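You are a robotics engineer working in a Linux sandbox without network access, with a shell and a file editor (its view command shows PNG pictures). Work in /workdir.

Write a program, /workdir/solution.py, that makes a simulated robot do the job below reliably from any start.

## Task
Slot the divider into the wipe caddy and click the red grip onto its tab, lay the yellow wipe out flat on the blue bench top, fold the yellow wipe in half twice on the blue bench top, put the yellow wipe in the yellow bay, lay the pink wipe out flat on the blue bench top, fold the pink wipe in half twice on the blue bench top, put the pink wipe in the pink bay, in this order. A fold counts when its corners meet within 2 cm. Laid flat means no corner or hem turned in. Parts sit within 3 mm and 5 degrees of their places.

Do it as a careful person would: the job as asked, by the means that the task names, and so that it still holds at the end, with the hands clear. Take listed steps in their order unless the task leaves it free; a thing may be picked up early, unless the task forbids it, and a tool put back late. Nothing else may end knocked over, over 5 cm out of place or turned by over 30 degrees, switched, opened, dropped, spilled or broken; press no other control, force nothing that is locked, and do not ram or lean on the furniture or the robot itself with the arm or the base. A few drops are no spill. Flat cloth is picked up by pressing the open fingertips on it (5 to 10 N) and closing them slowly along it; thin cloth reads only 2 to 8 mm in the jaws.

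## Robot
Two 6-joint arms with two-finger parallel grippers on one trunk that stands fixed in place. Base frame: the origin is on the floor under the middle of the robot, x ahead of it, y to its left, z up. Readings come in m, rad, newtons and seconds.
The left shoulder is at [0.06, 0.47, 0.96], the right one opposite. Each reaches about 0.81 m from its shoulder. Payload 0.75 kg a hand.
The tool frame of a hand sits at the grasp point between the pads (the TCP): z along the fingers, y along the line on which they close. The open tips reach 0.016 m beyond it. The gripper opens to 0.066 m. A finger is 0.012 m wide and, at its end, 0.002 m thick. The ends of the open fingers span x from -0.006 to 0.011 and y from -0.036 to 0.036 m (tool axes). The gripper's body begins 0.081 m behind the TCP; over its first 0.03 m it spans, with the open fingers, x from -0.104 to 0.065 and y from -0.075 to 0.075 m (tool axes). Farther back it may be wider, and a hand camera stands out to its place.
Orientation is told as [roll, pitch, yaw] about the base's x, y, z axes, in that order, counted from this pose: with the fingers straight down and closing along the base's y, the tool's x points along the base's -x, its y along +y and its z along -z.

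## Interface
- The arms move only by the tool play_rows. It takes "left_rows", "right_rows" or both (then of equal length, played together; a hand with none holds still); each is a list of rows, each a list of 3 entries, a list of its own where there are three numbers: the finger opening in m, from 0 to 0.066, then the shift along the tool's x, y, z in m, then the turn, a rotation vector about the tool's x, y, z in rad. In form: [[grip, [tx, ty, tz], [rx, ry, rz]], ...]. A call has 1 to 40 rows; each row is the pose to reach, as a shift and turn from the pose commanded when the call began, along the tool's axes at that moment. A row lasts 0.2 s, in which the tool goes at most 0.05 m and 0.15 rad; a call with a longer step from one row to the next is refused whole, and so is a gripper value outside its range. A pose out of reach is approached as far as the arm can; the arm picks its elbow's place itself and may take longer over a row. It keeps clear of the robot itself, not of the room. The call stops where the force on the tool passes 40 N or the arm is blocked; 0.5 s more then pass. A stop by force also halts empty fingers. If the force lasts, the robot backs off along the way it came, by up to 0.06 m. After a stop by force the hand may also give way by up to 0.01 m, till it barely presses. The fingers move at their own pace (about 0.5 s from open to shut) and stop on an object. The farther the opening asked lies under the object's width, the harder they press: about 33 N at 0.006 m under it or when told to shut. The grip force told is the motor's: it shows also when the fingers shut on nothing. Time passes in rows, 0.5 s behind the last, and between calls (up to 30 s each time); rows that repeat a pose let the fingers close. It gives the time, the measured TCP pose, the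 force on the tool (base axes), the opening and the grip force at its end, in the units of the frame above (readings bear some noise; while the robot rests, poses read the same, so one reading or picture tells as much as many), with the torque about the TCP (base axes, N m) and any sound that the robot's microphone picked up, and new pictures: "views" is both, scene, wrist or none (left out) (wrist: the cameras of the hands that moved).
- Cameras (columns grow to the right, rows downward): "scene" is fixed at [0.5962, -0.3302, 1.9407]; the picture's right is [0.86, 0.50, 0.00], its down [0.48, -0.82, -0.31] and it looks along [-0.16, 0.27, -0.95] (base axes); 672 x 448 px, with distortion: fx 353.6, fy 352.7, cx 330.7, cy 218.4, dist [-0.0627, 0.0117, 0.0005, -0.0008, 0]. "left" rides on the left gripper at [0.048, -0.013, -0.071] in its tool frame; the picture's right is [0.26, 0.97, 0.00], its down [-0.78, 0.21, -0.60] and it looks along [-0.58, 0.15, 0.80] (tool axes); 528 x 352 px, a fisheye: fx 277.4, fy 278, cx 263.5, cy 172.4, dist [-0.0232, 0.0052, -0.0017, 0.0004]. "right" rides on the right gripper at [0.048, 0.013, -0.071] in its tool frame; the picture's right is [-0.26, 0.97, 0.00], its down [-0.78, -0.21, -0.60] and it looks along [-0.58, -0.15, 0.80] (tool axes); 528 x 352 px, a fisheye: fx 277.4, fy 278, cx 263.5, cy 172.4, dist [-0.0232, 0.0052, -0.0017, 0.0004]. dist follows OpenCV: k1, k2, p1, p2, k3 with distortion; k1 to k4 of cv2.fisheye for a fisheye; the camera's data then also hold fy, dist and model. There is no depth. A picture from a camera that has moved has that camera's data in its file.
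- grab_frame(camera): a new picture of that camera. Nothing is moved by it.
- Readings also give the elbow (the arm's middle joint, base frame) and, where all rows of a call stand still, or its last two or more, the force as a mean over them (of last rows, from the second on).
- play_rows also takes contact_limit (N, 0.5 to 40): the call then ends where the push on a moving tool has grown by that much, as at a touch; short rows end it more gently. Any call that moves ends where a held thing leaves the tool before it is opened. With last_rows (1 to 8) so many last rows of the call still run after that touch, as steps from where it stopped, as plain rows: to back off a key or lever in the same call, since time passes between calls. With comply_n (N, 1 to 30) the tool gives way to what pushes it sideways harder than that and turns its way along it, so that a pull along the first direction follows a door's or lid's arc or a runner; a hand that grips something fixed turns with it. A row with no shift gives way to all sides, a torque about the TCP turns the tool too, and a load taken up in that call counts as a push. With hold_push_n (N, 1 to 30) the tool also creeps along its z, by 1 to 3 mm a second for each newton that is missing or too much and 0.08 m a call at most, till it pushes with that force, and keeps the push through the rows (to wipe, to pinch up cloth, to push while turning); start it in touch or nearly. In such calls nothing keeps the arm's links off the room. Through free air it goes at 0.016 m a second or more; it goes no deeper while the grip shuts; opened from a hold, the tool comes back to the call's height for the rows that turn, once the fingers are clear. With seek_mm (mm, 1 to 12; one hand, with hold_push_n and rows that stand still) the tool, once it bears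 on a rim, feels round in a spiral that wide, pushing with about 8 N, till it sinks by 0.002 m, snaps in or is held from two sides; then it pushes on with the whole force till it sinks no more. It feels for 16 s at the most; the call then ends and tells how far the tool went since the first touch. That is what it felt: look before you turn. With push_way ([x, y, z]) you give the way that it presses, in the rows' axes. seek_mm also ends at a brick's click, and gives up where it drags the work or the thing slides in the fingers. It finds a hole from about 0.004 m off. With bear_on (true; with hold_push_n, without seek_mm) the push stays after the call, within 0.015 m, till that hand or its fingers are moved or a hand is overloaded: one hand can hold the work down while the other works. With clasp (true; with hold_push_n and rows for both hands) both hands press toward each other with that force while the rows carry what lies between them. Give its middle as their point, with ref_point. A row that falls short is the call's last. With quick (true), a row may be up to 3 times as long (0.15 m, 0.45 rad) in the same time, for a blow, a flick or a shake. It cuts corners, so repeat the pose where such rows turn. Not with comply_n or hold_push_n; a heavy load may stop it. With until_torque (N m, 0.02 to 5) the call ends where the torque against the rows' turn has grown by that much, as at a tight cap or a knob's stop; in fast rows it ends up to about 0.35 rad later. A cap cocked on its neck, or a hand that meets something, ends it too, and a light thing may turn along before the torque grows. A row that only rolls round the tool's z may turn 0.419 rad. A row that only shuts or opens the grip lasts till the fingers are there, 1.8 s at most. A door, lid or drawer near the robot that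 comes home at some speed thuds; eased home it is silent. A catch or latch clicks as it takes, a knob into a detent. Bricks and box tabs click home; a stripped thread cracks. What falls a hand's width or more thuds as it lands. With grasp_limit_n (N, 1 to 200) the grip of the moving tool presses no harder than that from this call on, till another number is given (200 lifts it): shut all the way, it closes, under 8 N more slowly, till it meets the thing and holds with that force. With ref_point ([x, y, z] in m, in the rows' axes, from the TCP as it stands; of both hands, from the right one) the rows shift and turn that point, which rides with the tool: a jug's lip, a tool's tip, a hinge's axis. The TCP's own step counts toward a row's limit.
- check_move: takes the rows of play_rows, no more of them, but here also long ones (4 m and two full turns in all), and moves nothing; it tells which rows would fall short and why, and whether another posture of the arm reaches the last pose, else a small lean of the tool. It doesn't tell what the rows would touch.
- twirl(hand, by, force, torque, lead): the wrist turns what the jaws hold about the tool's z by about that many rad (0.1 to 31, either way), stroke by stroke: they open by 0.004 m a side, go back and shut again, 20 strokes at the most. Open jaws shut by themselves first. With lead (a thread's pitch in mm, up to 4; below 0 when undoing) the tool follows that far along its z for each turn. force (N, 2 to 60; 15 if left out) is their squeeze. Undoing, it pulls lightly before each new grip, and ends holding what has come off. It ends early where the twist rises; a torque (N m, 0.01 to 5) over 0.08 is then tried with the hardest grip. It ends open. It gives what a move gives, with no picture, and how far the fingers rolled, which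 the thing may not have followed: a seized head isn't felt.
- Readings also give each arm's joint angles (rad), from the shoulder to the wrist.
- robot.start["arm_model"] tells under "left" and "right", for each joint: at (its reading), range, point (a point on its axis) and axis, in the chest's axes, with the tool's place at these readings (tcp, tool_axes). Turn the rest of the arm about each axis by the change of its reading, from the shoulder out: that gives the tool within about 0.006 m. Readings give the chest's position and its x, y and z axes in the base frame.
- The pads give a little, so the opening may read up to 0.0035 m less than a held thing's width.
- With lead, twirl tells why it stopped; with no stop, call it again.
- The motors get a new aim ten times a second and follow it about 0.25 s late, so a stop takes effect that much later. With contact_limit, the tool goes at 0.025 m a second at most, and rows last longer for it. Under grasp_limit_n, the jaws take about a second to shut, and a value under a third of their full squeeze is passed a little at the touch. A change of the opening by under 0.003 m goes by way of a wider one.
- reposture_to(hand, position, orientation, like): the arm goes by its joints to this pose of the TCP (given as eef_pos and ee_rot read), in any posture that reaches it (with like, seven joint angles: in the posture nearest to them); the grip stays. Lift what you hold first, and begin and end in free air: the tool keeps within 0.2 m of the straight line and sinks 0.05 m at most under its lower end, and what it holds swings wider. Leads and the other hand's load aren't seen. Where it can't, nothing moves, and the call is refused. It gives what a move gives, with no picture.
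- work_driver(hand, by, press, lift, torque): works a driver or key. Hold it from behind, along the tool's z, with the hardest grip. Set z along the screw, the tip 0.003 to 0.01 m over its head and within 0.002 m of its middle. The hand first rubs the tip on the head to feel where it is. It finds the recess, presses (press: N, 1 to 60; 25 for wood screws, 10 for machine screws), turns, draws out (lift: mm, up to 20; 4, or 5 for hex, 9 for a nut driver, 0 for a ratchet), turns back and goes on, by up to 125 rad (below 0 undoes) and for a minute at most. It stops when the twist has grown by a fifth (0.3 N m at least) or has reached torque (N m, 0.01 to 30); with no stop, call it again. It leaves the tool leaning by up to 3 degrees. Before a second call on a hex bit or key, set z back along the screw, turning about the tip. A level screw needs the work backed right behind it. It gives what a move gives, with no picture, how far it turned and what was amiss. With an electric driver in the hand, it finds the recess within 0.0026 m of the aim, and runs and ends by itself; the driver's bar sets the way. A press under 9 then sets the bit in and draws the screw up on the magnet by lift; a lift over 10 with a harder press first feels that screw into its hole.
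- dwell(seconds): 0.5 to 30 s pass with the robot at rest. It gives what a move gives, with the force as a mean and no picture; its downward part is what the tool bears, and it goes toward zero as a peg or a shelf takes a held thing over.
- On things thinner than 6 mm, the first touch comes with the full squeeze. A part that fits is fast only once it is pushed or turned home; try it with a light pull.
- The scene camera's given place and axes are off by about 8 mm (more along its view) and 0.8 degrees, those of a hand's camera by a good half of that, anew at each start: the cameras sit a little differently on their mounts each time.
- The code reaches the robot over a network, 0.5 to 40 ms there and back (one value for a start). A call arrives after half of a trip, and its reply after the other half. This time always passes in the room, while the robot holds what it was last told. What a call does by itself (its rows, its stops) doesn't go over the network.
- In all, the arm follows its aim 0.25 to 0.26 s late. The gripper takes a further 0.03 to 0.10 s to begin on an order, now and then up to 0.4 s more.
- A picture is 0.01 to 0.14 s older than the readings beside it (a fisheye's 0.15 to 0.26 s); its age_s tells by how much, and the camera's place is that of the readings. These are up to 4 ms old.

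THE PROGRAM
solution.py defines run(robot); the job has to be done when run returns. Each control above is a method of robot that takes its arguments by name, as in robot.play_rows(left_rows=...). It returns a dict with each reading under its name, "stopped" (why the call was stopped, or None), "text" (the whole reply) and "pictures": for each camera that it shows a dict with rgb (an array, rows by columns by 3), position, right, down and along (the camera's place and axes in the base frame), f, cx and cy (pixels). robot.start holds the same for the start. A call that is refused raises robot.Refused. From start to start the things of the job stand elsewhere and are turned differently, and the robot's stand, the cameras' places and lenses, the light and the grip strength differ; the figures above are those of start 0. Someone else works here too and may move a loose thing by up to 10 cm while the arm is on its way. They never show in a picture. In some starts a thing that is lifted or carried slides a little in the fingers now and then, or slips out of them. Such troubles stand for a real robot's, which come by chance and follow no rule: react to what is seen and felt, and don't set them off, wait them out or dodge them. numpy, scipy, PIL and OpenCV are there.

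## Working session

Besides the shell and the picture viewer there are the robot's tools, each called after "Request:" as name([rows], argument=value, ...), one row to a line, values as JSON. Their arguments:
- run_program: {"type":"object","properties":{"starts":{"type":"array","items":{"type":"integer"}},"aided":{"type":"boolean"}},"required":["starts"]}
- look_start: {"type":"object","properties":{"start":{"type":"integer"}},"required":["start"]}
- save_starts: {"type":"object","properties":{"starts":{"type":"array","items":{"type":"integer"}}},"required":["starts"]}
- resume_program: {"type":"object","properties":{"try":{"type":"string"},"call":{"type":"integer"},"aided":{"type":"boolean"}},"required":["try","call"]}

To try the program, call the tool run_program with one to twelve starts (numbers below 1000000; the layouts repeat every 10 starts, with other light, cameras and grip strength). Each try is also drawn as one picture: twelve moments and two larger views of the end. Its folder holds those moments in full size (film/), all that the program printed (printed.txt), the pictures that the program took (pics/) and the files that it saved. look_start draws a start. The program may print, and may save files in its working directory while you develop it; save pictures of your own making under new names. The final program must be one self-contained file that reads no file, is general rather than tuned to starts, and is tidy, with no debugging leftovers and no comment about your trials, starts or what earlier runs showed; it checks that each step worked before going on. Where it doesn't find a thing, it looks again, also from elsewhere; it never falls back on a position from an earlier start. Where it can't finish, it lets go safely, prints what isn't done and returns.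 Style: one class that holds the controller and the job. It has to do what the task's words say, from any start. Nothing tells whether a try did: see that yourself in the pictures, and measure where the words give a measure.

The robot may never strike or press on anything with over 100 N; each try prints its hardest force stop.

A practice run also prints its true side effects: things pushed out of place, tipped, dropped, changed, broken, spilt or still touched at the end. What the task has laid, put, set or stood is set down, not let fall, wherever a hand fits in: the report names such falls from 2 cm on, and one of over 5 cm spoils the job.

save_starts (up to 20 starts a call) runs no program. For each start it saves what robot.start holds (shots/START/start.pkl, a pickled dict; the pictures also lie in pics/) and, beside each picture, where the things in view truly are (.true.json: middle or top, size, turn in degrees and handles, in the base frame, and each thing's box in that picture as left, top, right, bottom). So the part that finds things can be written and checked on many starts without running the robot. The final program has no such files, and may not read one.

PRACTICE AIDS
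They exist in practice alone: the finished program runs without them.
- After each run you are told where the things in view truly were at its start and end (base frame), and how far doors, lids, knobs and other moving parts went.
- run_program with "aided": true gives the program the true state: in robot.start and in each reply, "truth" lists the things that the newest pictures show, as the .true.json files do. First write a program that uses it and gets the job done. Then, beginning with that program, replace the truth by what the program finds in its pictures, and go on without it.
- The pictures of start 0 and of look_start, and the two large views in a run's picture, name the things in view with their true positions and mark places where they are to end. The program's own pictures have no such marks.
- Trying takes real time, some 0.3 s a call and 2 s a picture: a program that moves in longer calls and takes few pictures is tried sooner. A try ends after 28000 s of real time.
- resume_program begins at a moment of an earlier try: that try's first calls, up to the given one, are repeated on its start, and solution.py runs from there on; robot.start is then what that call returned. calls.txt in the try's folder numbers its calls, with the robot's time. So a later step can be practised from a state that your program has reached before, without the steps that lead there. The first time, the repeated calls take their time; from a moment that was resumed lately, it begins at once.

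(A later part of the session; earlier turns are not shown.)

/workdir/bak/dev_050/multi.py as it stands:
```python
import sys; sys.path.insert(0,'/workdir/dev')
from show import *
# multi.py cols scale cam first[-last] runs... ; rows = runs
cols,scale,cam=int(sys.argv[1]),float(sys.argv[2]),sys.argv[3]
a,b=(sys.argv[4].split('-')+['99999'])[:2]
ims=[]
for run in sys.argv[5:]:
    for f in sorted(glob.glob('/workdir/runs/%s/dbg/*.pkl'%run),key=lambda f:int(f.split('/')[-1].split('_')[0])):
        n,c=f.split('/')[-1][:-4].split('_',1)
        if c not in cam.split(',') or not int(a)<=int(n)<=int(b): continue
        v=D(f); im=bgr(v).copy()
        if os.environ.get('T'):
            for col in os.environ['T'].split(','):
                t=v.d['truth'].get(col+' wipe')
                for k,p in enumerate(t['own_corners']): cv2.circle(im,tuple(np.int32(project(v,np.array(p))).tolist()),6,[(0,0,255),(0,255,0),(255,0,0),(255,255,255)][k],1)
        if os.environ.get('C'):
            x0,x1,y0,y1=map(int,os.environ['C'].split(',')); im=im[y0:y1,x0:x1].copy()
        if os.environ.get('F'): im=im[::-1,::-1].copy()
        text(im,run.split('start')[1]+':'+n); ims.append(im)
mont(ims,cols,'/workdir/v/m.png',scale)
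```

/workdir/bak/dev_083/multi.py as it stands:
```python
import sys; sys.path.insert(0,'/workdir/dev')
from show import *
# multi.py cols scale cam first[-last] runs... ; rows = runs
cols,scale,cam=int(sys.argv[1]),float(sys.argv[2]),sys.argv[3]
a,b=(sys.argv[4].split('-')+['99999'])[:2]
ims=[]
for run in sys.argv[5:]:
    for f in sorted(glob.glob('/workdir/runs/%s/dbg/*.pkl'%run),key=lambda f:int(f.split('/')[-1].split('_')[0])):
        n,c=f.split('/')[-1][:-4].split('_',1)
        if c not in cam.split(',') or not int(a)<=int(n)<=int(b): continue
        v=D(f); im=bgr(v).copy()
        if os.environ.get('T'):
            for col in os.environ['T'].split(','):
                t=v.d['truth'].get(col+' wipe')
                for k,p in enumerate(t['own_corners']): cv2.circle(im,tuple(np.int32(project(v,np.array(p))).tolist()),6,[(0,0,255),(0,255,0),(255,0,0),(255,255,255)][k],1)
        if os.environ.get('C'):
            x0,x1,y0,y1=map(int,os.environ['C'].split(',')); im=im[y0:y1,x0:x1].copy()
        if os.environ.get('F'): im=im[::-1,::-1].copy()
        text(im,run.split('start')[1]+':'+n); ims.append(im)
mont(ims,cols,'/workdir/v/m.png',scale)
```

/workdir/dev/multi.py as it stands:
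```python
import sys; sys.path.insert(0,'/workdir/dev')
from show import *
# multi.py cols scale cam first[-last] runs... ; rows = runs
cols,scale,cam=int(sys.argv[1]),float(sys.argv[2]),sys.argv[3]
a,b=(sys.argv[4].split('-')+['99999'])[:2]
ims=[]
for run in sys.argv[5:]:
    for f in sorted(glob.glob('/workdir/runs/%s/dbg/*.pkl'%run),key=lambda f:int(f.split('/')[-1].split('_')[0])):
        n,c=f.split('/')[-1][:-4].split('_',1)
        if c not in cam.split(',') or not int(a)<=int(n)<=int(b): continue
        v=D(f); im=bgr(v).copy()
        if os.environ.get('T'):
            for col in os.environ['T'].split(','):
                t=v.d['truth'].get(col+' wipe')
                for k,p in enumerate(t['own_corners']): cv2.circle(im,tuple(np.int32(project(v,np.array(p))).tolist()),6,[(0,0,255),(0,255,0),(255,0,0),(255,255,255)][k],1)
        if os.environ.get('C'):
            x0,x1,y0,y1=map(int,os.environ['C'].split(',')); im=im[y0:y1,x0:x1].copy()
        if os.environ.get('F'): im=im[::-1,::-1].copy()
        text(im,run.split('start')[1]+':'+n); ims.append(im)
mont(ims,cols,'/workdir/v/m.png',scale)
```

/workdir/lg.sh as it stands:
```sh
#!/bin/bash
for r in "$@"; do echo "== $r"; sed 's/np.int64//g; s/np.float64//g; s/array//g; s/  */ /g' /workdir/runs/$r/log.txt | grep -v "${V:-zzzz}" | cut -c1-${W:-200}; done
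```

```bash
cd /workdir; cat dev/show.py; sed -n 1,140p dev/vis.py
```

```text
import sys,os; sys.path.insert(0,'/workdir/dev')
from tools import *
def D(f):
    d=pickle.load(open(f,'rb')); v=make_view(d['lens']); v.place,v.axes=d['place'],d['axes']; v.d=d; return v
def crop_scene(v,im,s=1):
    b=v.d['bench']; P=placed(b,[[-0.33,-0.35,0.74],[0.3,-0.35,0.74],[0.3,0.62,0.74],[-0.33,0.62,0.74]])
    return im
def top(v,z=BENCH_Z,x=(0.15,0.85),y=(-0.35,0.7),px=0.002):
    xs=np.arange(x[1],x[0],-px); ys=np.arange(y[1],y[0],-px)
    P=np.stack(list(np.meshgrid(xs,ys,indexing='ij'))+[np.full((len(xs),len(ys)),z)],-1)
    q=project(v,P).astype(np.float32)
    return cv2.remap(bgr(v),q,None,cv2.INTER_CUBIC)
if __name__=='__main__':
    # show.py run cols scale sel...
    run,cols,scale=sys.argv[1],int(sys.argv[2]),float(sys.argv[3])
    fs=sorted(glob.glob('/workdir/runs/%s/dbg/*.pkl'%run))
    fs=[f for f in fs if f.split('_')[-1][:-4] in('scene','left','right')]
    sel=sys.argv[4:]
    def ok(n):
        for s in sel:
            if '-' in s:
                a,b=s.split('-')
                if int(a)<=n<=int(b or 99999): return True
            elif int(s)==n: return True
    ims=[]
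    for f in fs:
        n=int(f.split('/')[-1].split('_')[0])
        if not ok(n) or ('scene' in f and 'w' in os.environ.get('ONLY','')): continue
        v=D(f)
        im=top(v) if 'scene' in f else bgr(v)
        im=cv2.resize(im,(528,352)); text(im,f.split('/')[-1][:-4]); ims.append(im)
    mont(ims,cols,'/workdir/v/m.png',scale)


# ---------------------------------------------------------------- pictures

def make_view(picture):
    """A picture with its camera pose and its colours, balanced on the blue of the bench."""
    rgb = cv2.GaussianBlur(picture["rgb"].astype(np.float32), (0, 0), 0.6) + 4.0
    u, v = np.log(rgb[..., 0] / rgb[..., 1]), np.log(rgb[..., 2] / rgb[..., 1])
    light = rgb.max(2)
    bench = (v - u > 0.3) & (v - u < 0.95) & (u < -0.08) & (v > 0.1) & (light > 80)
    if bench.sum() > 1500:
        u -= np.clip(np.median(u[bench]) + 0.29, -0.12, 0.12)
        v -= np.clip(np.median(v[bench]) - 0.25, -0.12, 0.12)
    place, axes = camera_of(picture)
    lit = light > 45
    return SimpleNamespace(
        lens=picture, place=place, axes=axes, rgb=rgb, light=light, u=u, v=v,
        blue=lit & (v - u > 0.3) & (u < -0.1) & (v > 0.08),
        yellow=lit & (v < -0.3) & (u > -0.15) & (u < 0.45),
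        pink=lit & (u > 0.2) & (v > -0.06) & (v > 0.5 * u - 0.36),
        red=lit & (u > 0.6) & (v < 0.5 * u - 0.36))


def project(view, points):
    return to_pixels(view.lens, (np.asarray(points, float) - view.place) @ view.axes)


def rays(view, pixels):
    return to_rays(view.lens, pixels) @ view.axes.T


def on_plane(view, pixels, z):
    """Where the rays of these pixels meet the level z."""
    d = rays(view, pixels)
    return view.place + d * ((z - view.place[2]) / np.minimum(d[..., 2], -1e-3))[..., None]


def sample(image, pixels):
    pixels = np.asarray(pixels, np.float32)
    flat = pixels.reshape(-1, 2)
    values = ndimage.map_coordinates(np.asarray(image, np.float32), [flat[:, 1], flat[:, 0]], order=1)
    return values.reshape(pixels.shape[:-1])


def in_frame(view, pixels, margin=4):
    rows, columns = view.light.shape
    u, v = pixels[..., 0], pixels[..., 1]
    return (u > margin) & (u < columns - 1 - margin) & (v > margin) & (v < rows - 1 - margin)


def rectangle(centre, length, width, yaw=0.0):
    """Corners, counter-clockwise, of a level rectangle."""
    signs = np.array([[-1, -1, 0], [1, -1, 0], [1, 1, 0], [-1, 1, 0]])
    return np.asarray(centre, float) + (signs * [length / 2, width / 2, 0]) @ rot_z(yaw).T


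def outline(corners, spacing):
    """Points along a polygon, with the direction of the side and the way out at each."""
    points, alongs, outs = [], [], []
    middle = np.mean(corners, 0)
    for a, b in zip(corners, np.roll(corners, -1, 0)):
        count = max(3, int(np.linalg.norm(b - a) / spacing))
        along = unit(b - a)
        out = (a - middle) - along * ((a - middle) @ along)
        points += [a + (b - a) * t for t in (np.arange(count) + 1) / (count + 1)]
        alongs += [along] * count
        outs += [unit(out)] * count
    return np.array(points), np.array(alongs), np.array(outs)


def find_edges(view, field, inner, outer, points, alongs, outs, reach):
    """Looks across a modelled edge for the place where field falls from inner to outer pixels.

    Gives the indices of the points for which one was found, and its pixel for each."""
    pixels = project(view, points)
    tangent = project(view, points + 0.001 * alongs) - pixels
    normal = tangent[:, ::-1] * [1, -1] / (np.linalg.norm(tangent, axis=1, keepdims=True) + 1e-9)
    normal *= np.sign(np.sum(normal * (project(view, points + 0.001 * outs) - pixels), 1))[:, None]
    steps = np.arange(-reach - 3, reach + 3.1, 0.5)
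    line = pixels[:, None] + steps[None, :, None] * normal[:, None]
    values = sample(field, line)
    fall = values[:, 4:-8] - values[:, 8:-4]
    fits = (sample(inner, line[:, :-12]) > 0.5) & (sample(outer, line[:, 12:]) > 0.5) & in_frame(view, line[:, 6:-6])
    best = np.argmax(np.where(fits, fall, -1) * (1 - 0.4 * np.abs(steps[6:-6]) / reach), 1)
    found = np.flatnonzero(fits[np.arange(len(best)), best] & (best > 0) & (best < fall.shape[1] - 1)
                           & ((points - view.place) @ view.axes[:, 2] > 0))
    left, mid, right = (fall[found, best[found] + k] for k in (-1, 0, 1))
    shift = np.clip((right - left) / (2 * np.maximum(2 * mid - left - right, 1e-6)), -2, 2)
    return found, pixels[found] + (steps[6:-6][best[found]] + 0.5 * shift)[:, None] * normal[found]


def line_misfit(view, place, seen, points, alongs):
    """How many pixels the rays that were seen pass beside their modelled lines."""
    normals = np.cross(points - place, alongs)
    return view.lens["f"] * np.sum(seen * normals, 1) / np.linalg.norm(normals, axis=1)


def map_points(cells, z=BENCH_Z):
    """Base points of map cells (row, column)."""
    xy = MAP_CORNER + np.asarray(cells, float) * CELL
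    return np.concatenate([xy, np.full(xy.shape[:-1] + (1,), z)], -1)


def map_cells(points):
    return (np.asarray(points, float)[..., :2] - MAP_CORNER) / CELL


def map_at(image, points):
    return sample(image, map_cells(points)[..., ::-1])


def to_map(view, image, z=BENCH_Z):
    """An image of the view as it lies on the level z, seen from straight above."""
    pixels = project(view, map_points(np.moveaxis(np.indices(MAP_SHAPE), 0, -1), z)).astype(np.float32)
    drawn = cv2.remap(np.asarray(image, np.float32), pixels, None, cv2.INTER_LINEAR)
    return drawn > 0.5 if image.dtype == bool else drawn


def map_polygon(corners):
    mask = np.zeros(MAP_SHAPE, np.uint8)
    cv2.fillPoly(mask, [np.int32(np.round(map_cells(corners)[:, ::-1]))], 1)
    return mask > 0


def blobs(mask, least):
    """The connected parts of a mask that have at least so many cells, the largest first."""
    _, labels, stats, _ = cv2.connectedComponentsWithStats(np.uint8(mask))
    sizes = stats[1:, cv2.CC_STAT_AREA]
    return [labels == k + 1 for k in np.argsort(-sizes) if sizes[k] >= least]


def disc(radius):
    return cv2.getStructuringElement(cv2.MORPH_ELLIPSE, (2 * radius + 1, 2 * radius + 1))


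def grown(mask, radius):
    return cv2.dilate(np.uint8(mask), disc(radius)) > 0


def shrunk(mask, radius):
```

```bash
cd /workdir; V='CHECK\|trays\|STATE\|QUAD' W=230 ./lg.sh 086_start2 | sed -n '/\[177 /,/\[270 /p'; F=1 T=yellow python3 dev/multi.py 4 0.75 right,left 178-269 086_start2
```

```text
[177 328s 1017r] STEP yellow fold_over
[181 336s 1027r] corner left 2 5 truth (0, [-4, -1, 1])
[182 336s 1028r] corner right 3 0 truth (1, [-1, 7, 11])
[183 338s 1031r] down {'left': ([0.2, -0.6, 0.4], (0.12)), 'right': ([0.6, -2.9, 1.7], (0.12))}
[186 342s 1048r] pinched [0.0021, 0.0021]
[188 344s 1059r] corner left 4 -9 truth (3, [-7, -4, 1])
[189 344s 1060r] corner right 4 4 truth (2, [-5, 0, 1])
[191 347s 1072r] corner left -1 0 truth (3, [-6, -4, 1])
[192 347s 1073r] corner right 1 1 truth (2, [-4, 1, 1])
[195 350s 1086r] laid [[[2, 23, -3], [-3, -245, 21], [28, -262, -19], [16, 26, -19]], [[-3, 259, -3], [-8, -9, 21], [23, -26, -19], [11, 262, -19]]] [([-1., -2., 0.]), ([-2., 1., -3.])]
[203 360s 1109r] STEP yellow turn_strip
[203 360s 1109r] room [(0.033), (0.031), (0.032), (0.036), (0.047), (0.053), (0.049), (0.043), (0.034)]
[210 380s 1151r] slid {'left': ([4.9, 6. , 1.3]), 'right': ([ 9. , -2.9, 2. ])}
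[213 387s 1161r] STEP yellow fold_again
[218 401s 1177r] corner left 2 4 truth (2, [10, -145, 1])
[219 401s 1178r] corner right 2 1 truth (2, [-3, 1, 1])
[219 401s 1178r] room 0.03596688709969619
[220 403s 1180r] down {'right': ([-0.4, -2.3, 0.6], (0.0))}
[223 412s 1217r] pinched [0.0023]
[224 414s 1223r] down {'left': ([0.5, 0.2, 1.6], (0.64))}
[227 418s 1247r] pinched [0.0029]
[228 418s 1248r] held [[263, 6, -6], [-11, -6, 4], [-13, -9, 3], [269, 12, -14]]
[230 420s 1262r] at 0.0021 [[204, 2, -116], [-9, -1, 6], [-13, -2, 6], [211, 8, -124]] room 0.022
[231 420s 1263r] corner left -1 18 truth (3, [10, -140, 1])
[233 422s 1277r] at 0.0019 [[138, -3, -91], [-9, 2, 8], [-13, 2, 7], [143, 3, -99]] room 0.025
[235 424s 1288r] at 0.0019 [[91, -7, -51], [-9, 3, 9], [-13, 5, 8], [96, -1, -59]] room 0.034
[237 426s 1298r] at 0.0019 [[64, -11, -16], [-12, 1, 4], [-16, 4, 3], [70, -6, -24]] room 0.045
[244 436s 1327r] TEXT ['left hand out of reach, approached as far as the arm can: row 21 (row 21: joint 4, 6 at its end (1 is at the shoulder); short by 0.008 m and 0.052 rad)']
[245 436s 1329r] STEP yellow turn_pack
[251 457s 1389r] slid {'left': ([ 5. , 5.1, -3.4])}
[254 463s 1405r] STEP yellow stow
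[257 472s 1418r] down {'right': ([-2.8, -0.2, 0.9], (0.12))}
[260 476s 1444r] pinched [0.0038]
[263 481s 1487r] in bay xy 37 3d 44
[270 490s 1517r] STEP pink lay_out
```

View /workdir/v/m.png

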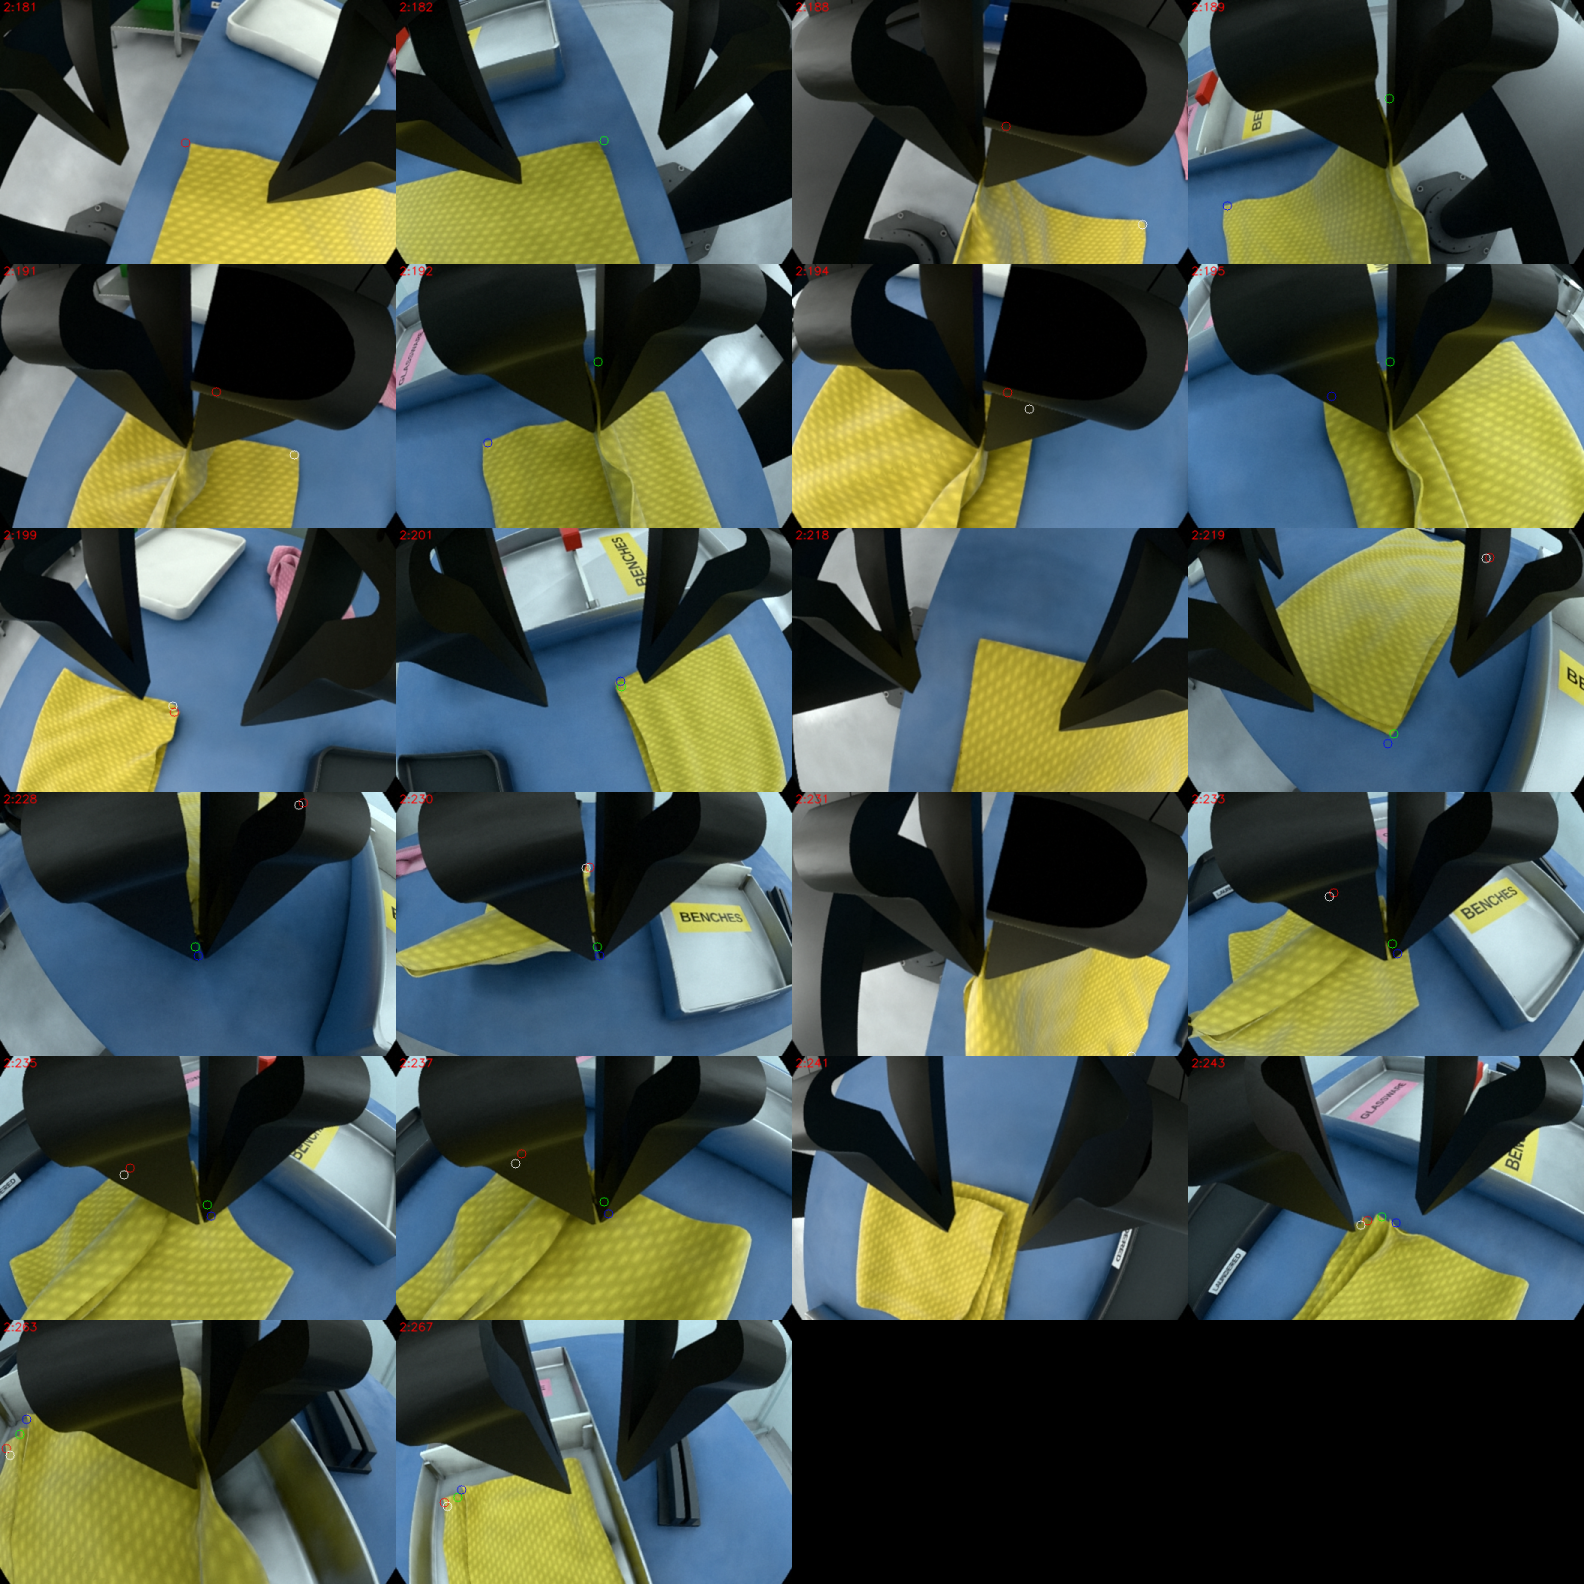

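```bash
cd /workdir; grep -n "^def \|^    def \|\"\"\"" dev/expt.py dev/expf.py dev/exp10.py dev/exp11.py | cut -c1-200; ls runs | tr '\n' ' ' | cut -c900-3000; sed -n '/^def pat/,/^def [a-oq-z]/p' dev/expt.py
```

```text
dev/expt.py:3:def towel(self, strip, from_spine, width=0.064, look=True, lean=0.0, reach=None):
dev/expt.py:33:def study(self, hand, point, out, yaw, style, push=7.0, slide=1.0, shots=(2, 4, 6), lift=0.04, lean=0.0):
dev/expt.py:41:    def tell(name):
dev/expt.py:55:def nip(self, hand, point, out, style, push=7.0, slide=1.0, lean=0.0, roll=0.0, rows=6, lift=0.04, yaw=None):
dev/expt.py:65:    def tell(name):
dev/expt.py:81:def ends(job, left, right):
dev/expt.py:92:def side_look(job, point, dist=0.24, yaw=0.75):
dev/expt.py:97:def corner_fold(job, path, style=(0.03, 0.008, 0.004), turn_by=-np.pi / 2, speed=0.1):
dev/expt.py:116:def turn_strip(self, strip, push=4.0):
dev/expt.py:138:def fold2(self, quad, lean=(0.4, 0.25), style=(0.03, 0.008, 0.004), skew=0.7, spin=1.3, aside=0.02, short=0.02, zend=0.02, opening=(0.03, 0.015)):
dev/expt.py:143:    def pinch_at(hand, corner):
dev/expt.py:154:    def axes(share):
dev/expt.py:173:def ridge(self, strip, push=7.0, width=0.064, from_spine=0.0725, rows=6, lift=0.2, hand='left', look=True):
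dev/expt.py:192:def watch(self, quad, style, push=7.0, aside=0.03, skew=0.0, slide=1.0, rows=8, lean=0.2, rise=0.0):
dev/expt.py:207:    def tell():
dev/expt.py:218:def squeeze(self, hand, corner, out, depth, lean=0.0, push=5.0, width=0.046, yaw=None, shots=2):
dev/expt.py:219:    """corner: outline corner"""
dev/expt.py:232:    def tell():
dev/expt.py:244:def corner_pose(self, hand, corner, out, lean=0.0):
dev/expt.py:252:def fold3(self, quad, lean=0.45, end=(0.35, 0.2), short=0.012, zend=0.012, opening=0.025, marks=None):
dev/expt.py:264:    def axes(share):
dev/expt.py:284:def fold4(self, quad, lean=0.0, short=0.012, zend=0.014, opening=0.025, spin=1.0):
dev/expt.py:288:    def pose_at(hand, corner):
dev/expt.py:300:    def axes(share):
dev/expt.py:321:def curl(self, corner, out, lift=0.02, inward=0.012, hand='right'):
dev/expt.py:330:def fold5(self, quad, lift=0.02, inward=0.0, aside=0.01, style=(0.03, 0.014, 0.004), lean=0.3, stop=False):
dev/expt.py:338:    def pose_at(hand, corner):
dev/expt.py:366:def foldB(self, quad, lean=0.0, out_run=((0.285, 0.315), (0.295, 0.285), (0.385, 0.25), (0.50, 0.15)), back_run=(((0.11, 0.105), (0.07, 0.068)), ((0.035, 0.035), (0.0, 0.012))), left='
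dev/expt.py:370:    def pose_at(hand, corner):
dev/expt.py:389:    def marks(run): return {hand: [np.array([x, y + SIDE[hand] * width / 2, BENCH_Z + z]) for x, z in run] for hand in HANDS}
dev/expt.py:409:def curl_catch(self, quad, lift, inward, skew, style, push=3.0, aside=0.008, lean=0.0):
dev/expt.py:419:    def tell(name, origin=None):
dev/expt.py:436:def fold6(self, quad, run=((0.0, 0.125), (0.07, 0.10), (0.115, 0.06), (0.14, 0.022)), lean=0.0, left=0.0, opening=0.03):
dev/expt.py:440:    def pose_at(hand, corner):
dev/expt.py:457:def carry6(self, run, left=0.0, opening=0.03, spin=(0.4, 0.7, 0.9, 1.0), lean=0.0):
dev/expt.py:460:    def axes(share):
dev/expt.py:473:def pat(self, hand, points, yaw, push=6.0, width=0.0):
dev/expf.py:3:def vcatch(job, h, corner, out, yaw, inset=0.025, gap=0.007, tilt=0.07, push=7, slide=1.0, lift=0.02):
dev/expf.py:20:def arc(job, ends, yaws, height, rest=0.006, n=8):
dev/expf.py:33:def trial(job, h, k, inset, gap=0.007, dz=0.0022, push=7, slide=1.0, rows=5, pat=True):
dev/exp10.py:3:def stiffness(job, h):
dev/exp10.py:9:def trial(job, q, P, aside=0.025, push=7, pics=True):
dev/exp10.py:28:def run(robot):
dev/exp10.py:34:def vee(job, q, lean, off=0.0, steps=(-2, 0, 2, 4, 6, 8, 4, 0), push=5.0, aside=0.025):
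dev/exp10.py:51:def ridge(job, T, width=0.045, push=7.0, pics=True, rows=6):
dev/exp10.py:52:    """T: hand -> (point, yaw, lean)"""
dev/exp10.py:64:def towel(job, q, h='left', **k):
dev/exp10.py:77:def towel(job, q, h='left', run=((0.0, 0.15), (0.04, 0.105), (0.10, 0.10), (0.19, 0.04), (0.22, 0.008)), y0=0.24, **k):
dev/exp10.py:90:def pat(job, h, k, inset=0.004, push=5.0, hold=1):
dev/exp10.py:100:def pairs(C):
dev/exp10.py:105:def stow(job, q, off=(0, 0), turn90=False, width=0.055, push=7.0, spread=3.0):
dev/exp11.py:6:def tow1(job, q, aside=0.085, end_x=0.31, width=0.064, push=7.0, run=RUN, sign=-1):
dev/exp11.py:25:def tow2(job, q, h='left', end=(0.38, 0.14), sign=1, width=0.064, push=7.0, run=RUN, off=0.0):
dev/exp11.py:41:def stow2(job, q, inset=0.05, width=0.05, push=7.0, spread=3.0, across=False):
dev/exp11.py:65:def stow3(job, q, style=(0.025, 0.012, 0.0045), push=7.0, path=((0.13, 0.10), (0.02, 0.10), (-0.03, 0.07), (-0.06, 0.03), (-0.066, 0.012))):
0_start8 051_start1 052_start1 053_start1 054_start7 055_start1 056_start1 057_start1 058_start7 059_start1 060_start1 061_start1 062_start1 063_start1 064_start1 065_start1 066_start1 067_start1 068_start1 069_start1 070_start1 071_start1 072_start1 073_start1 074_start1 075_start1 076_start1 077_start1 078_start1 079_start1 080_start1 081_start1 082_start1 083_start1 084_start1 084_start2 084_start5 084_start8 085_start8 086_start0 086_start2 086_start8 086_start9 
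def pat(self, hand, points, yaw, push=6.0, width=0.0):
    for point in points:
        pose = self.stance(hand, at(point, BENCH_Z + 0.006), yaw, width > 0)
        self.glide({hand: [(pose[0] + 0.035 * UP, pose[1])]}, grips={hand: width})
        self.glide({hand: [pose]}, pushes={hand: push}, speed=0.06, hold=1)
        self.glide({hand: [(pose[0] + 0.035 * UP, pose[1])]}, speed=0.1, hold=2)
        C = truth(self, hand); log('pat', (1000 * (C - [*C[:, :2].mean(0), BENCH_Z])).round().astype(int).tolist(), pairs(C))
```

```bash
cd /workdir; sed -n '318,365p;409,435p' dev/expt.py; for r in 067 068 069 070 071 072 073 074 075 076 077 078 079 080 081; do echo "== $r"; grep -v "CHECK\|resumed\|QUAD\|TEXT\|corner \|down " runs/${r}_start1/log.txt | sed 's/np.float64//g; s/array//g; s/, /,/g; s/^\[[0-9]* [0-9]*s [0-9]*r\]//' | cut -c1-150 | tail -n 7; done
```

```text
    return self.wipe_shape()


def curl(self, corner, out, lift=0.02, inward=0.012, hand='right'):
    pose = corner_pose(self, hand, corner, out)
    self.pinch({hand: pose}, 0.046, push=5.0)
    self.move(hand, pose[0] + lift * UP - inward * way(out), speed=0.06, hold=1)
    log('curling', rel(self, hand, truth(self, hand)))
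    self.set_grip({hand: 0.03}, rows=2, hold=1)
    self.move(hand, pose[0] + 0.05 * UP, speed=0.08)


def fold5(self, quad, lift=0.02, inward=0.0, aside=0.01, style=(0.03, 0.014, 0.004), lean=0.3, stop=False):
    across = unit(quad.corners[3] - quad.corners[0])
    ahead = np.cross(across, UP)
    out = heading(-ahead - across); back = heading(-ahead)
    self.hover({'right': corner_pose(self, 'right', quad.corners[0], out)}, 0.035)
    corner = self.sight_corner('right', quad.corners[0], -ahead, -across)
    curl(self, corner, out, lift, inward)
    asides = {'left': 0.02, 'right': aside}
    def pose_at(hand, corner):
        return self.pinch_pose(hand, corner - SIDE[hand] * asides[hand] * across, back, back - SIDE[hand] * np.pi / 2, style, lean)
    poses = {'left': pose_at('left', quad.corners[3]), 'right': pose_at('right', corner)}
    log('room', self.clearance(poses))
    self.hover(poses, 0.04)
    C = truth(self, 'right'); log('curled', (1000 * (C - corner)).round().astype(int).tolist())
    poses['left'] = pose_at('left', self.sight_corner('left', quad.corners[3], -ahead, across))
    self.pinch(poses, style[0] + style[1], dict.fromkeys(HANDS, back))
    for h in HANDS: self.look(h)
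    log('held', rel(self, 'right', truth(self)))
    axes = {hand: poses[hand][1] for hand in HANDS}
    tips = {hand: self.tip(hand) for hand in HANDS}
    tops = {hand: at(tips[hand], BENCH_Z + 0.125) for hand in HANDS}
    self.lead({hand: [tops[hand]] for hand in HANDS}, axes, hold=2)
    for h in HANDS: self.look(h)
    log('top', rel(self, 'right', truth(self)), 'room', self.clearance({h: self.target(h) for h in HANDS}))
    if stop: return
    for marks in (((0.135, 0.10), (0.085, 0.072)), ((0.044, 0.045), (0.008, 0.024))):
        C = truth(self); far = C[np.argsort(C[:, 2])[:2]].mean(0) + 0.002 * (ahead - across)
        goals = {'right': far, 'left': far + 0.145 * across}
        self.lead({hand: [at(goals[hand], BENCH_Z + z) - SIDE[hand] * asides[hand] * across - d * ahead for d, z in marks] for hand in HANDS}, axes, speed=0.08, hold=2)
        for h in HANDS: self.look(h)
        log('at', rel(self, 'right', truth(self)), 'room', self.clearance({h: self.target(h) for h in HANDS}))
    self.let_go(dict.fromkeys(HANDS, heading(ahead)), 0.03, 0.015)
    for hand in HANDS: self.anchor(hand); self.look(hand)
    return self.wipe_shape()


def curl_catch(self, quad, lift, inward, skew, style, push=3.0, aside=0.008, lean=0.0):
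    across = unit(quad.corners[3] - quad.corners[0])
    ahead = np.cross(across, UP)
    out = heading(-ahead - across); back = heading(-ahead)
    C = truth(self); near = np.argsort(C[:, 0])[:2]; near = near[np.argsort(C[near, 2])]
    corner = at(C[near].mean(0), BENCH_Z) + 0.003 * way(out)
    pose = corner_pose(self, 'right', corner, out)
    self.hover({'right': pose}, 0.03)
    self.pinch({'right': pose}, 0.046, push=5.0)
    self.move('right', pose[0] + lift * UP - inward * way(out), speed=0.06, hold=1)
    def tell(name, origin=None):
        C = truth(self, 'right'); log(name, 'open', self.opening('right'), (1000 * (C[near] - (self.tip('right') if origin is None else origin))).round().astype(int).tolist())
    tell('curling')
    self.set_grip({'right': 0.03}, rows=2, hold=1)
    self.shift('right', 0.03 * UP, speed=0.08)
    o = back + skew
    pose = self.pinch_pose('right', corner + aside * across, o, o + np.pi / 2, style, lean)
    self.move('right', pose[0] + 0.04 * UP, pose[1], grip=0.05, hold=2)
    tell('curled', corner)
    now = at(truth(self)[near].mean(0), BENCH_Z) + 0.003 * way(out)
    pose = self.pinch_pose('right', now + aside * across, o, o + np.pi / 2, style, lean)
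    self.pinch({'right': pose}, style[0] + style[1], {'right': o}, push=push)
    tell('held')
    self.shift('right', 0.06 * UP + 0.03 * ahead, speed=0.08, hold=2)
    tell('lifted')


== 067
  File "solution.py",line 1345,in pinch
    self.check_hold(*poses)
    ~~~~~~~~~~~~~~~^^^^^^^^
  File "solution.py",line 1349,in check_hold
    raise RuntimeError("the wipe is not in the fingers")
RuntimeError: the wipe is not in the fingers

== 068
 pinched [0.0025,0.0022]
 held [[256,-7,-7],[-7,4,-4],[-6,2,-5],[260,-4,-12]]
 room 0.022899421154946364
 room 0.08515136870638537
 room 0.04899899712783709
 laid [[86,-8,-58],[1,6,3],[-51,36,-47],[90,-6,-64]] [([-98., -6., 62.]),([0.,0.,0.])]
 STATE yellow [[469,-70,9],[418,-85,11],[318,-30,13],[473,-68,3]] open 0.31 top 44 sides [7,53,114,160] xy 160 3d 160
== 069
 STATE yellow [[487,143,10],[498,-146,6],[498,-147,1],[484,147,4]] open 0.51 top 10 sides [8,289,5,294] xy 294 3d 294
 push 14 open 0.0305 [[56,133,9],[70,-134,4],[70,-135,0],[54,138,3]]
 push 14 open 0.0029 [[54,120,8],[62,-127,4],[64,-129,0],[51,131,4]]
 hang 0.0028 [[63,17,-129],[23,-50,-131],[42,-41,-132],[50,12,-149]] xy 78 3d 78
== 070
 pinched [0.0079]
 hang [[46,33,-135],[56,-35,-119],[59,-11,-131],[45,6,-156]]
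 combed [[41,139,-28],[59,97,-34],[44,122,-34],[24,153,-30]]
 STATE yellow [[425,78,7],[437,41,1],[427,64,1],[411,96,6]] open 0.29 top 26 sides [23,39,25,36] xy 61 3d 61
 pinched [0.0035]
 hang xy 48 3d 48
 STATE yellow [[438,-192,9],[428,-206,5],[427,-192,5],[420,-160,10]] open 0.29 top 25 sides [37,18,14,33] xy 47 3d 47
== 071
 open 25.4 tip [-3.7  0.1  2.2] low,top [[10,28,1],[9,28,6]]
 open 19.1 tip [-11.6  -3.3   2. ] low,top [[14,25,1],[14,24,8]]
 open 14.6 tip [-19.1  -4.3   2. ] low,top [[4,24,1],[10,12,26]]
 open 9.8 tip [-22.8  -4.5   3. ] low,top [[7,25,1],[8,14,27]]
 open 4.8 tip [-24.7  -4.7   2.9] low,top [[8,24,1],[6,13,28]]
 open 1.8 tip [-25.8  -4.9   2.8] low,top [[7,24,1],[5,12,29]]
 open 1.7 tip [-34.2   0.6  22.1] low,top [[34,28,1],[4,11,49]]
== 072
 open 17.3 tip [-19.2  -3.7   2.1] low,top [[11,24,1],[14,22,14]]
 open 13.3 tip [-21.9  -4.4   2.2] low,top [[9,25,1],[10,18,24]]
 open 9.4 tip [-24.4  -4.5   2.3] low,top [[-2,24,1],[7,14,28]]
 STOP stopped in row 2 (right hand): the held thing left the tool; the commanded pose is now the measured one
 open 3.8 tip [-26.   -5.7   3. ] low,top [[4,24,1],[3,10,31]]
 open 1.8 tip [-25.8  -4.2   2.9] low,top [[5,24,1],[3,10,31]]
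 open 1.8 tip [-36.5  -3.3  31.8] low,top [[36,31,1],[1,10,60]]
== 073
 open 24.1 tip [-20.7  -1.4   2.5] low,top [[10,0,1],[10,1,6]]
 open 19.3 tip [-24.1  -1.6   2.3] low,top [[0,0,1],[8,-2,6]]
 open 14.9 tip [-26.1  -1.9   2.6] low,top [[2,0,1],[6,-1,5]]
 open 9.7 tip [-28.2  -2.1   2.7] low,top [[4,0,1],[3,-2,4]]
 open 4.8 tip [-30.1  -1.9   2.7] low,top [[1,0,1],[1,-2,4]]
 open 1.9 tip [-32.6  -1.9   2.9] low,top [[3,0,1],[0,-2,4]]
 open 1.8 tip [-35.1  -1.9  20.6] low,top [[32,2,1],[0,-2,22]]
== 074
 reach True room 0.0529681183373054
 open 46.0 tip [ 1.6 -0.6  0.5] low..top [[12,-2,0],[11,-2,4]]
 STOP stopped in row 5 (right hand): the held thing left the tool; the commanded pose is now the measured one
 open 23.2 tip [ 2.  -1.5  0.5] low..top [[8,-1,5],[9,-1,7]]
 open 1.9 tip [ 2.3 -1.   0.5] low..top [[0,-1,10],[0,-1,11]]
 open 1.8 tip [-18.8  -1.6  55.2] low..top [[0,-1,10],[1,0,12]]
 open 1.8 tip [-32.5 -11.7 135.7] low..top [[0,-1,10],[0,-1,11]]
== 075
    ~~~~^^^^^^^^^^^^^^^^^^^^^^^^^^^^^^^^^^^^^^^^^^^^^^^^^^^^^^^^^^^^^^^^^^^^^^^^^^^^
  File "<string>",line 1,in <module>
  File "solution.py",line 1947,in fold3
    goals = {hand: self.sight_corner(hand,goals[hand],ahead,SIDE[hand] * across) for hand in HANDS}
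                   ~~~~~~~~~~~~~~~~~^^^^^^^^^^^^^^^^^^^^^^^^^^^^^^^^^^^^^^^^^^^^^^^
  File "solution.py",line 1303,in sight_corner

== 076
 pinched [0.0037]
 pinched [0.0018]
 held [[264,4,-6],[-8,-9,10],[-9,-7,6],[268,7,-11]]
 top [[215,-15,-116],[-10,4,15],[-9,6,10],[219,-13,-121]] room 0.005673443654568025
 at [[87,-4,-54],[-13,11,16],[-12,13,11],[90,-1,-60]] room 0.025814478843764727
 at [[24,-6,-7],[-12,10,16],[-13,15,10],[26,-4,-12]] room 0.030231993729936443
 STATE yellow [[527,-82,2],[577,-99,4],[569,-90,5],[528,-79,1]] open 0.3 top 19 sides [3,53,12,43] xy 53 3d 53
== 077
 pinched [0.0025]
 pinched [0.0042]
 held [[268,1,-5],[-9,-8,-2],[-12,-9,3],[271,3,-11]]
 top [[206,-4,-116],[15,-15,0],[14,-18,4],[209,-2,-122]] room -0.024276774441747875
 at [[82,-4,-54],[4,-5,2],[6,-8,6],[85,-3,-60]] room 0.0010684212623705142
 at [[18,-6,-7],[4,-3,1],[6,-6,6],[21,-3,-13]] room 0.015258292228472123
 STATE yellow [[501,-58,7],[478,-46,34],[475,-55,41],[503,-56,2]] open 0.24 top 41 sides [6,37,12,48] xy 28 3d 48
== 078
 curled [[279,12,8],[-5,-1,9],[-3,-2,7],[284,15,2]]
 pinched [0.0023,0.0092]
 held [[235,-1,-6],[-8,-14,8],[-7,-10,7],[239,1,-12]]
 top [[208,-7,-116],[-7,-13,9],[1,-2,7],[211,-5,-122]] room 0.020453578721064694
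 at [[82,-6,-63],[-7,-14,10],[-53,45,-58],[85,-4,-69]] room 0.026446816659039807
 at [[6,-10,-14],[-8,-13,9],[-79,46,-12],[9,-8,-21]] room 0.026446816659039737
 STATE yellow [[546,-65,3],[566,-71,10],[459,-10,10],[548,-63,1]] open 0.27 top 28 sides [3,22,123,104] xy 123 3d 123
== 079
 pinched [0.002]
 held [[263,2,-5],[-9,-9,13],[-9,-7,6],[267,5,-11]]
 hang [[58,-20,-247],[-6,-6,14],[-6,-4,8],[49,-10,-253]] room 0.023143819643929947
 out [[-71,-22,-149],[-8,-6,13],[-8,-4,7],[-97,-14,-149]] room 0.02852881616257552
 at [[-67,-12,-67],[-7,-7,14],[-7,-6,8],[-91,-3,-67]] room 0.02314381964392996
 at [[-3,-9,-11],[-7,-8,10],[-7,-6,4],[-41,-1,-11]] room 0.023143819643930086
 STATE yellow [[410,-71,1],[407,-74,28],[413,-70,20],[373,-62,1]] open 0.27 top 29 sides [38,27,11,45] xy 41 3d 45
== 080
 STATE yellow [[589,-53,9],[301,-68,5],[300,-68,1],[593,-50,4]] open 0.51 top 11 sides [7,288,4,294] xy 294 3d 294
 pinched [0.002]
 curling open 0.002 [[-8,-5,-1],[-4,-1,12]]
 curled open 0.05 [[4,3,1],[-4,9,10]]
 pinched [0.0022]
 held open 0.0022 [[-12,0,-10],[-4,-1,9]]
 lifted open 0.0022 [[-8,-4,-7],[-4,-1,8]]
== 081
 pinched [0.0019]
 held [[263,3,-6],[-8,-8,13],[-12,-9,4],[268,5,-11]]
 at [313. -57. 865.] [[211,-16,-116],[-11,-1,13],[-14,1,4],[215,-14,-121]] room 0.006
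 at [383. -55. 840.] [[141,-18,-91],[-14,7,16],[-16,10,7],[145,-15,-97]] room 0.009
 at [428. -53. 800.] [[97,-20,-51],[-14,9,16],[-15,14,7],[100,-17,-57]] room 0.016
 at [453. -52. 765.] [[72,-20,-16],[-13,12,18],[-14,17,9],[75,-18,-22]] room 0.020
 STATE yellow [[526,-73,4],[528,-78,9],[518,-68,15],[528,-70,2]] open 0.26 top 20 sides [4,7,15,17] xy 14 3d 17
```

```bash
cd /workdir; V='CHECK\|trays\|STATE\|QUAD' W=230 ./lg.sh 086_start2 | sed -n '/\[426 /,/\[489 /p' | cut -c1-150; ls runs/086_start2/dbg | grep -v scene | tr '\n' ' ' | cut -c300-; F=1 T=yellow python3 dev/multi.py 3 1.0 right,left 237-243 086_start2; cp v/m.png v/a.png;  F=1 T=pink python3 dev/multi.py 3 1.0 right,left 450-457 086_start2; python3 -c "
import cv2,numpy as np
cv2.imwrite('v/m.png',np.vstack([cv2.imread('v/a.png'),cv2.imread('v/m.png')]))"
```

```text
[426 783s 2712r] STEP pink fold_again
[431 798s 2737r] corner left 0 4 truth (1, [19, -134, 21])
[432 798s 2738r] corner right 2 -1 truth (0, [-6, -1, 5])
[432 798s 2738r] room 0.0368028335917713
[433 799s 2741r] down {'right': ([-0.2, -2.0, 0.6], (0.0))}
[436 808s 2800r] pinched [0.0027]
[437 810s 2806r] down {'left': ([1.4, -1.0, 1.9], (0.64))}
[440 814s 2834r] pinched [0.0019]
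[441 814s 2835r] held [[-3, 0, 14], [-8, -1, 19], [266, 1, -9], [268, 6, -14]]
[443 816s 2852r] at 0.0029 [[-4, 4, 15], [-9, 5, 20], [198, -14, -119], [201, -9, -124]] room 0.021
[444 816s 2853r] corner left 2 1 truth (3, [-1, -145, 1])
[446 818s 2869r] at 0.0032 [[-6, 3, 17], [-8, 5, 23], [127, -22, -94], [130, -18, -99]] room 0.024
[448 820s 2882r] at 0.0034 [[-9, 2, 18], [-8, 3, 23], [80, -27, -54], [83, -23, -59]] room 0.032
[450 822s 2895r] at 0.0034 [[-12, 1, 16], [-10, -1, 22], [52, -30, -18], [55, -26, -24]] room 0.044
[457 833s 2931r] TEXT ['left hand out of reach, approached as far as the arm can: row 21 (row 21: joint 4, 6 at its end (1 is at the shoulder); short 
[458 833s 2933r] STEP pink turn_pack
[464 853s 2991r] slid {'left': ([ 2.4, 2.6, -3.2])}
[470 864s 3037r] slid {'left': ([-8.8, -9.2, 1.7])}
[473 870s 3055r] STEP pink stow
[474 875s 3063r] TEXT ['right hand out of reach, approached as far as the arm can: row 21 (row 21: joint 2 at its end (1 is at the shoulder); short by
[476 879s 3071r] down {'right': ([-0.8, -0.2, 5.2], (0.47))}
[478 882s 3088r] TEXT ['right hand out of reach, approached as far as the arm can: row 6 (row 6: joint 2 at its end (1 is at the shoulder); short by 0
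[479 883s 3098r] pinched [0.0029]
[482 889s 3141r] in bay xy 30 3d 32
[488 898s 3173r] FAILED the pink wipe does not lie folded in its bay
 105_right.pkl 133_left.pkl 155_right.pkl 156_left.pkl 181_left.pkl 182_right.pkl 188_left.pkl 189_right.pkl 191_left.pkl 192_right.pkl 194_left.pkl 195_right.pkl 199_left.pkl 201_right.pkl 218_left.pkl 219_right.pkl 228_right.pkl 230_right.pkl 231_left.pkl 233_right.pkl 235_right.pkl 237_right.pkl 241_left.pkl 243_right.pkl 263_right.pkl 267_right.pkl 295_left.pkl 302_right.pkl 312_left.pkl 319_right.pkl 326_right.pkl 349_left.pkl 371_right.pkl 372_left.pkl 394_left.pkl 395_right.pkl 401_left.pkl 402_right.pkl 404_left.pkl 405_right.pkl 407_left.pkl 408_right.pkl 412_left.pkl 414_right.pkl 431_left.pkl 432_right.pkl 441_right.pkl 443_right.pkl 444_left.pkl 446_right.pkl 448_right.pkl 450_right.pkl 454_left.pkl 456_right.pkl 482_right.pkl 486_right.pkl 
```

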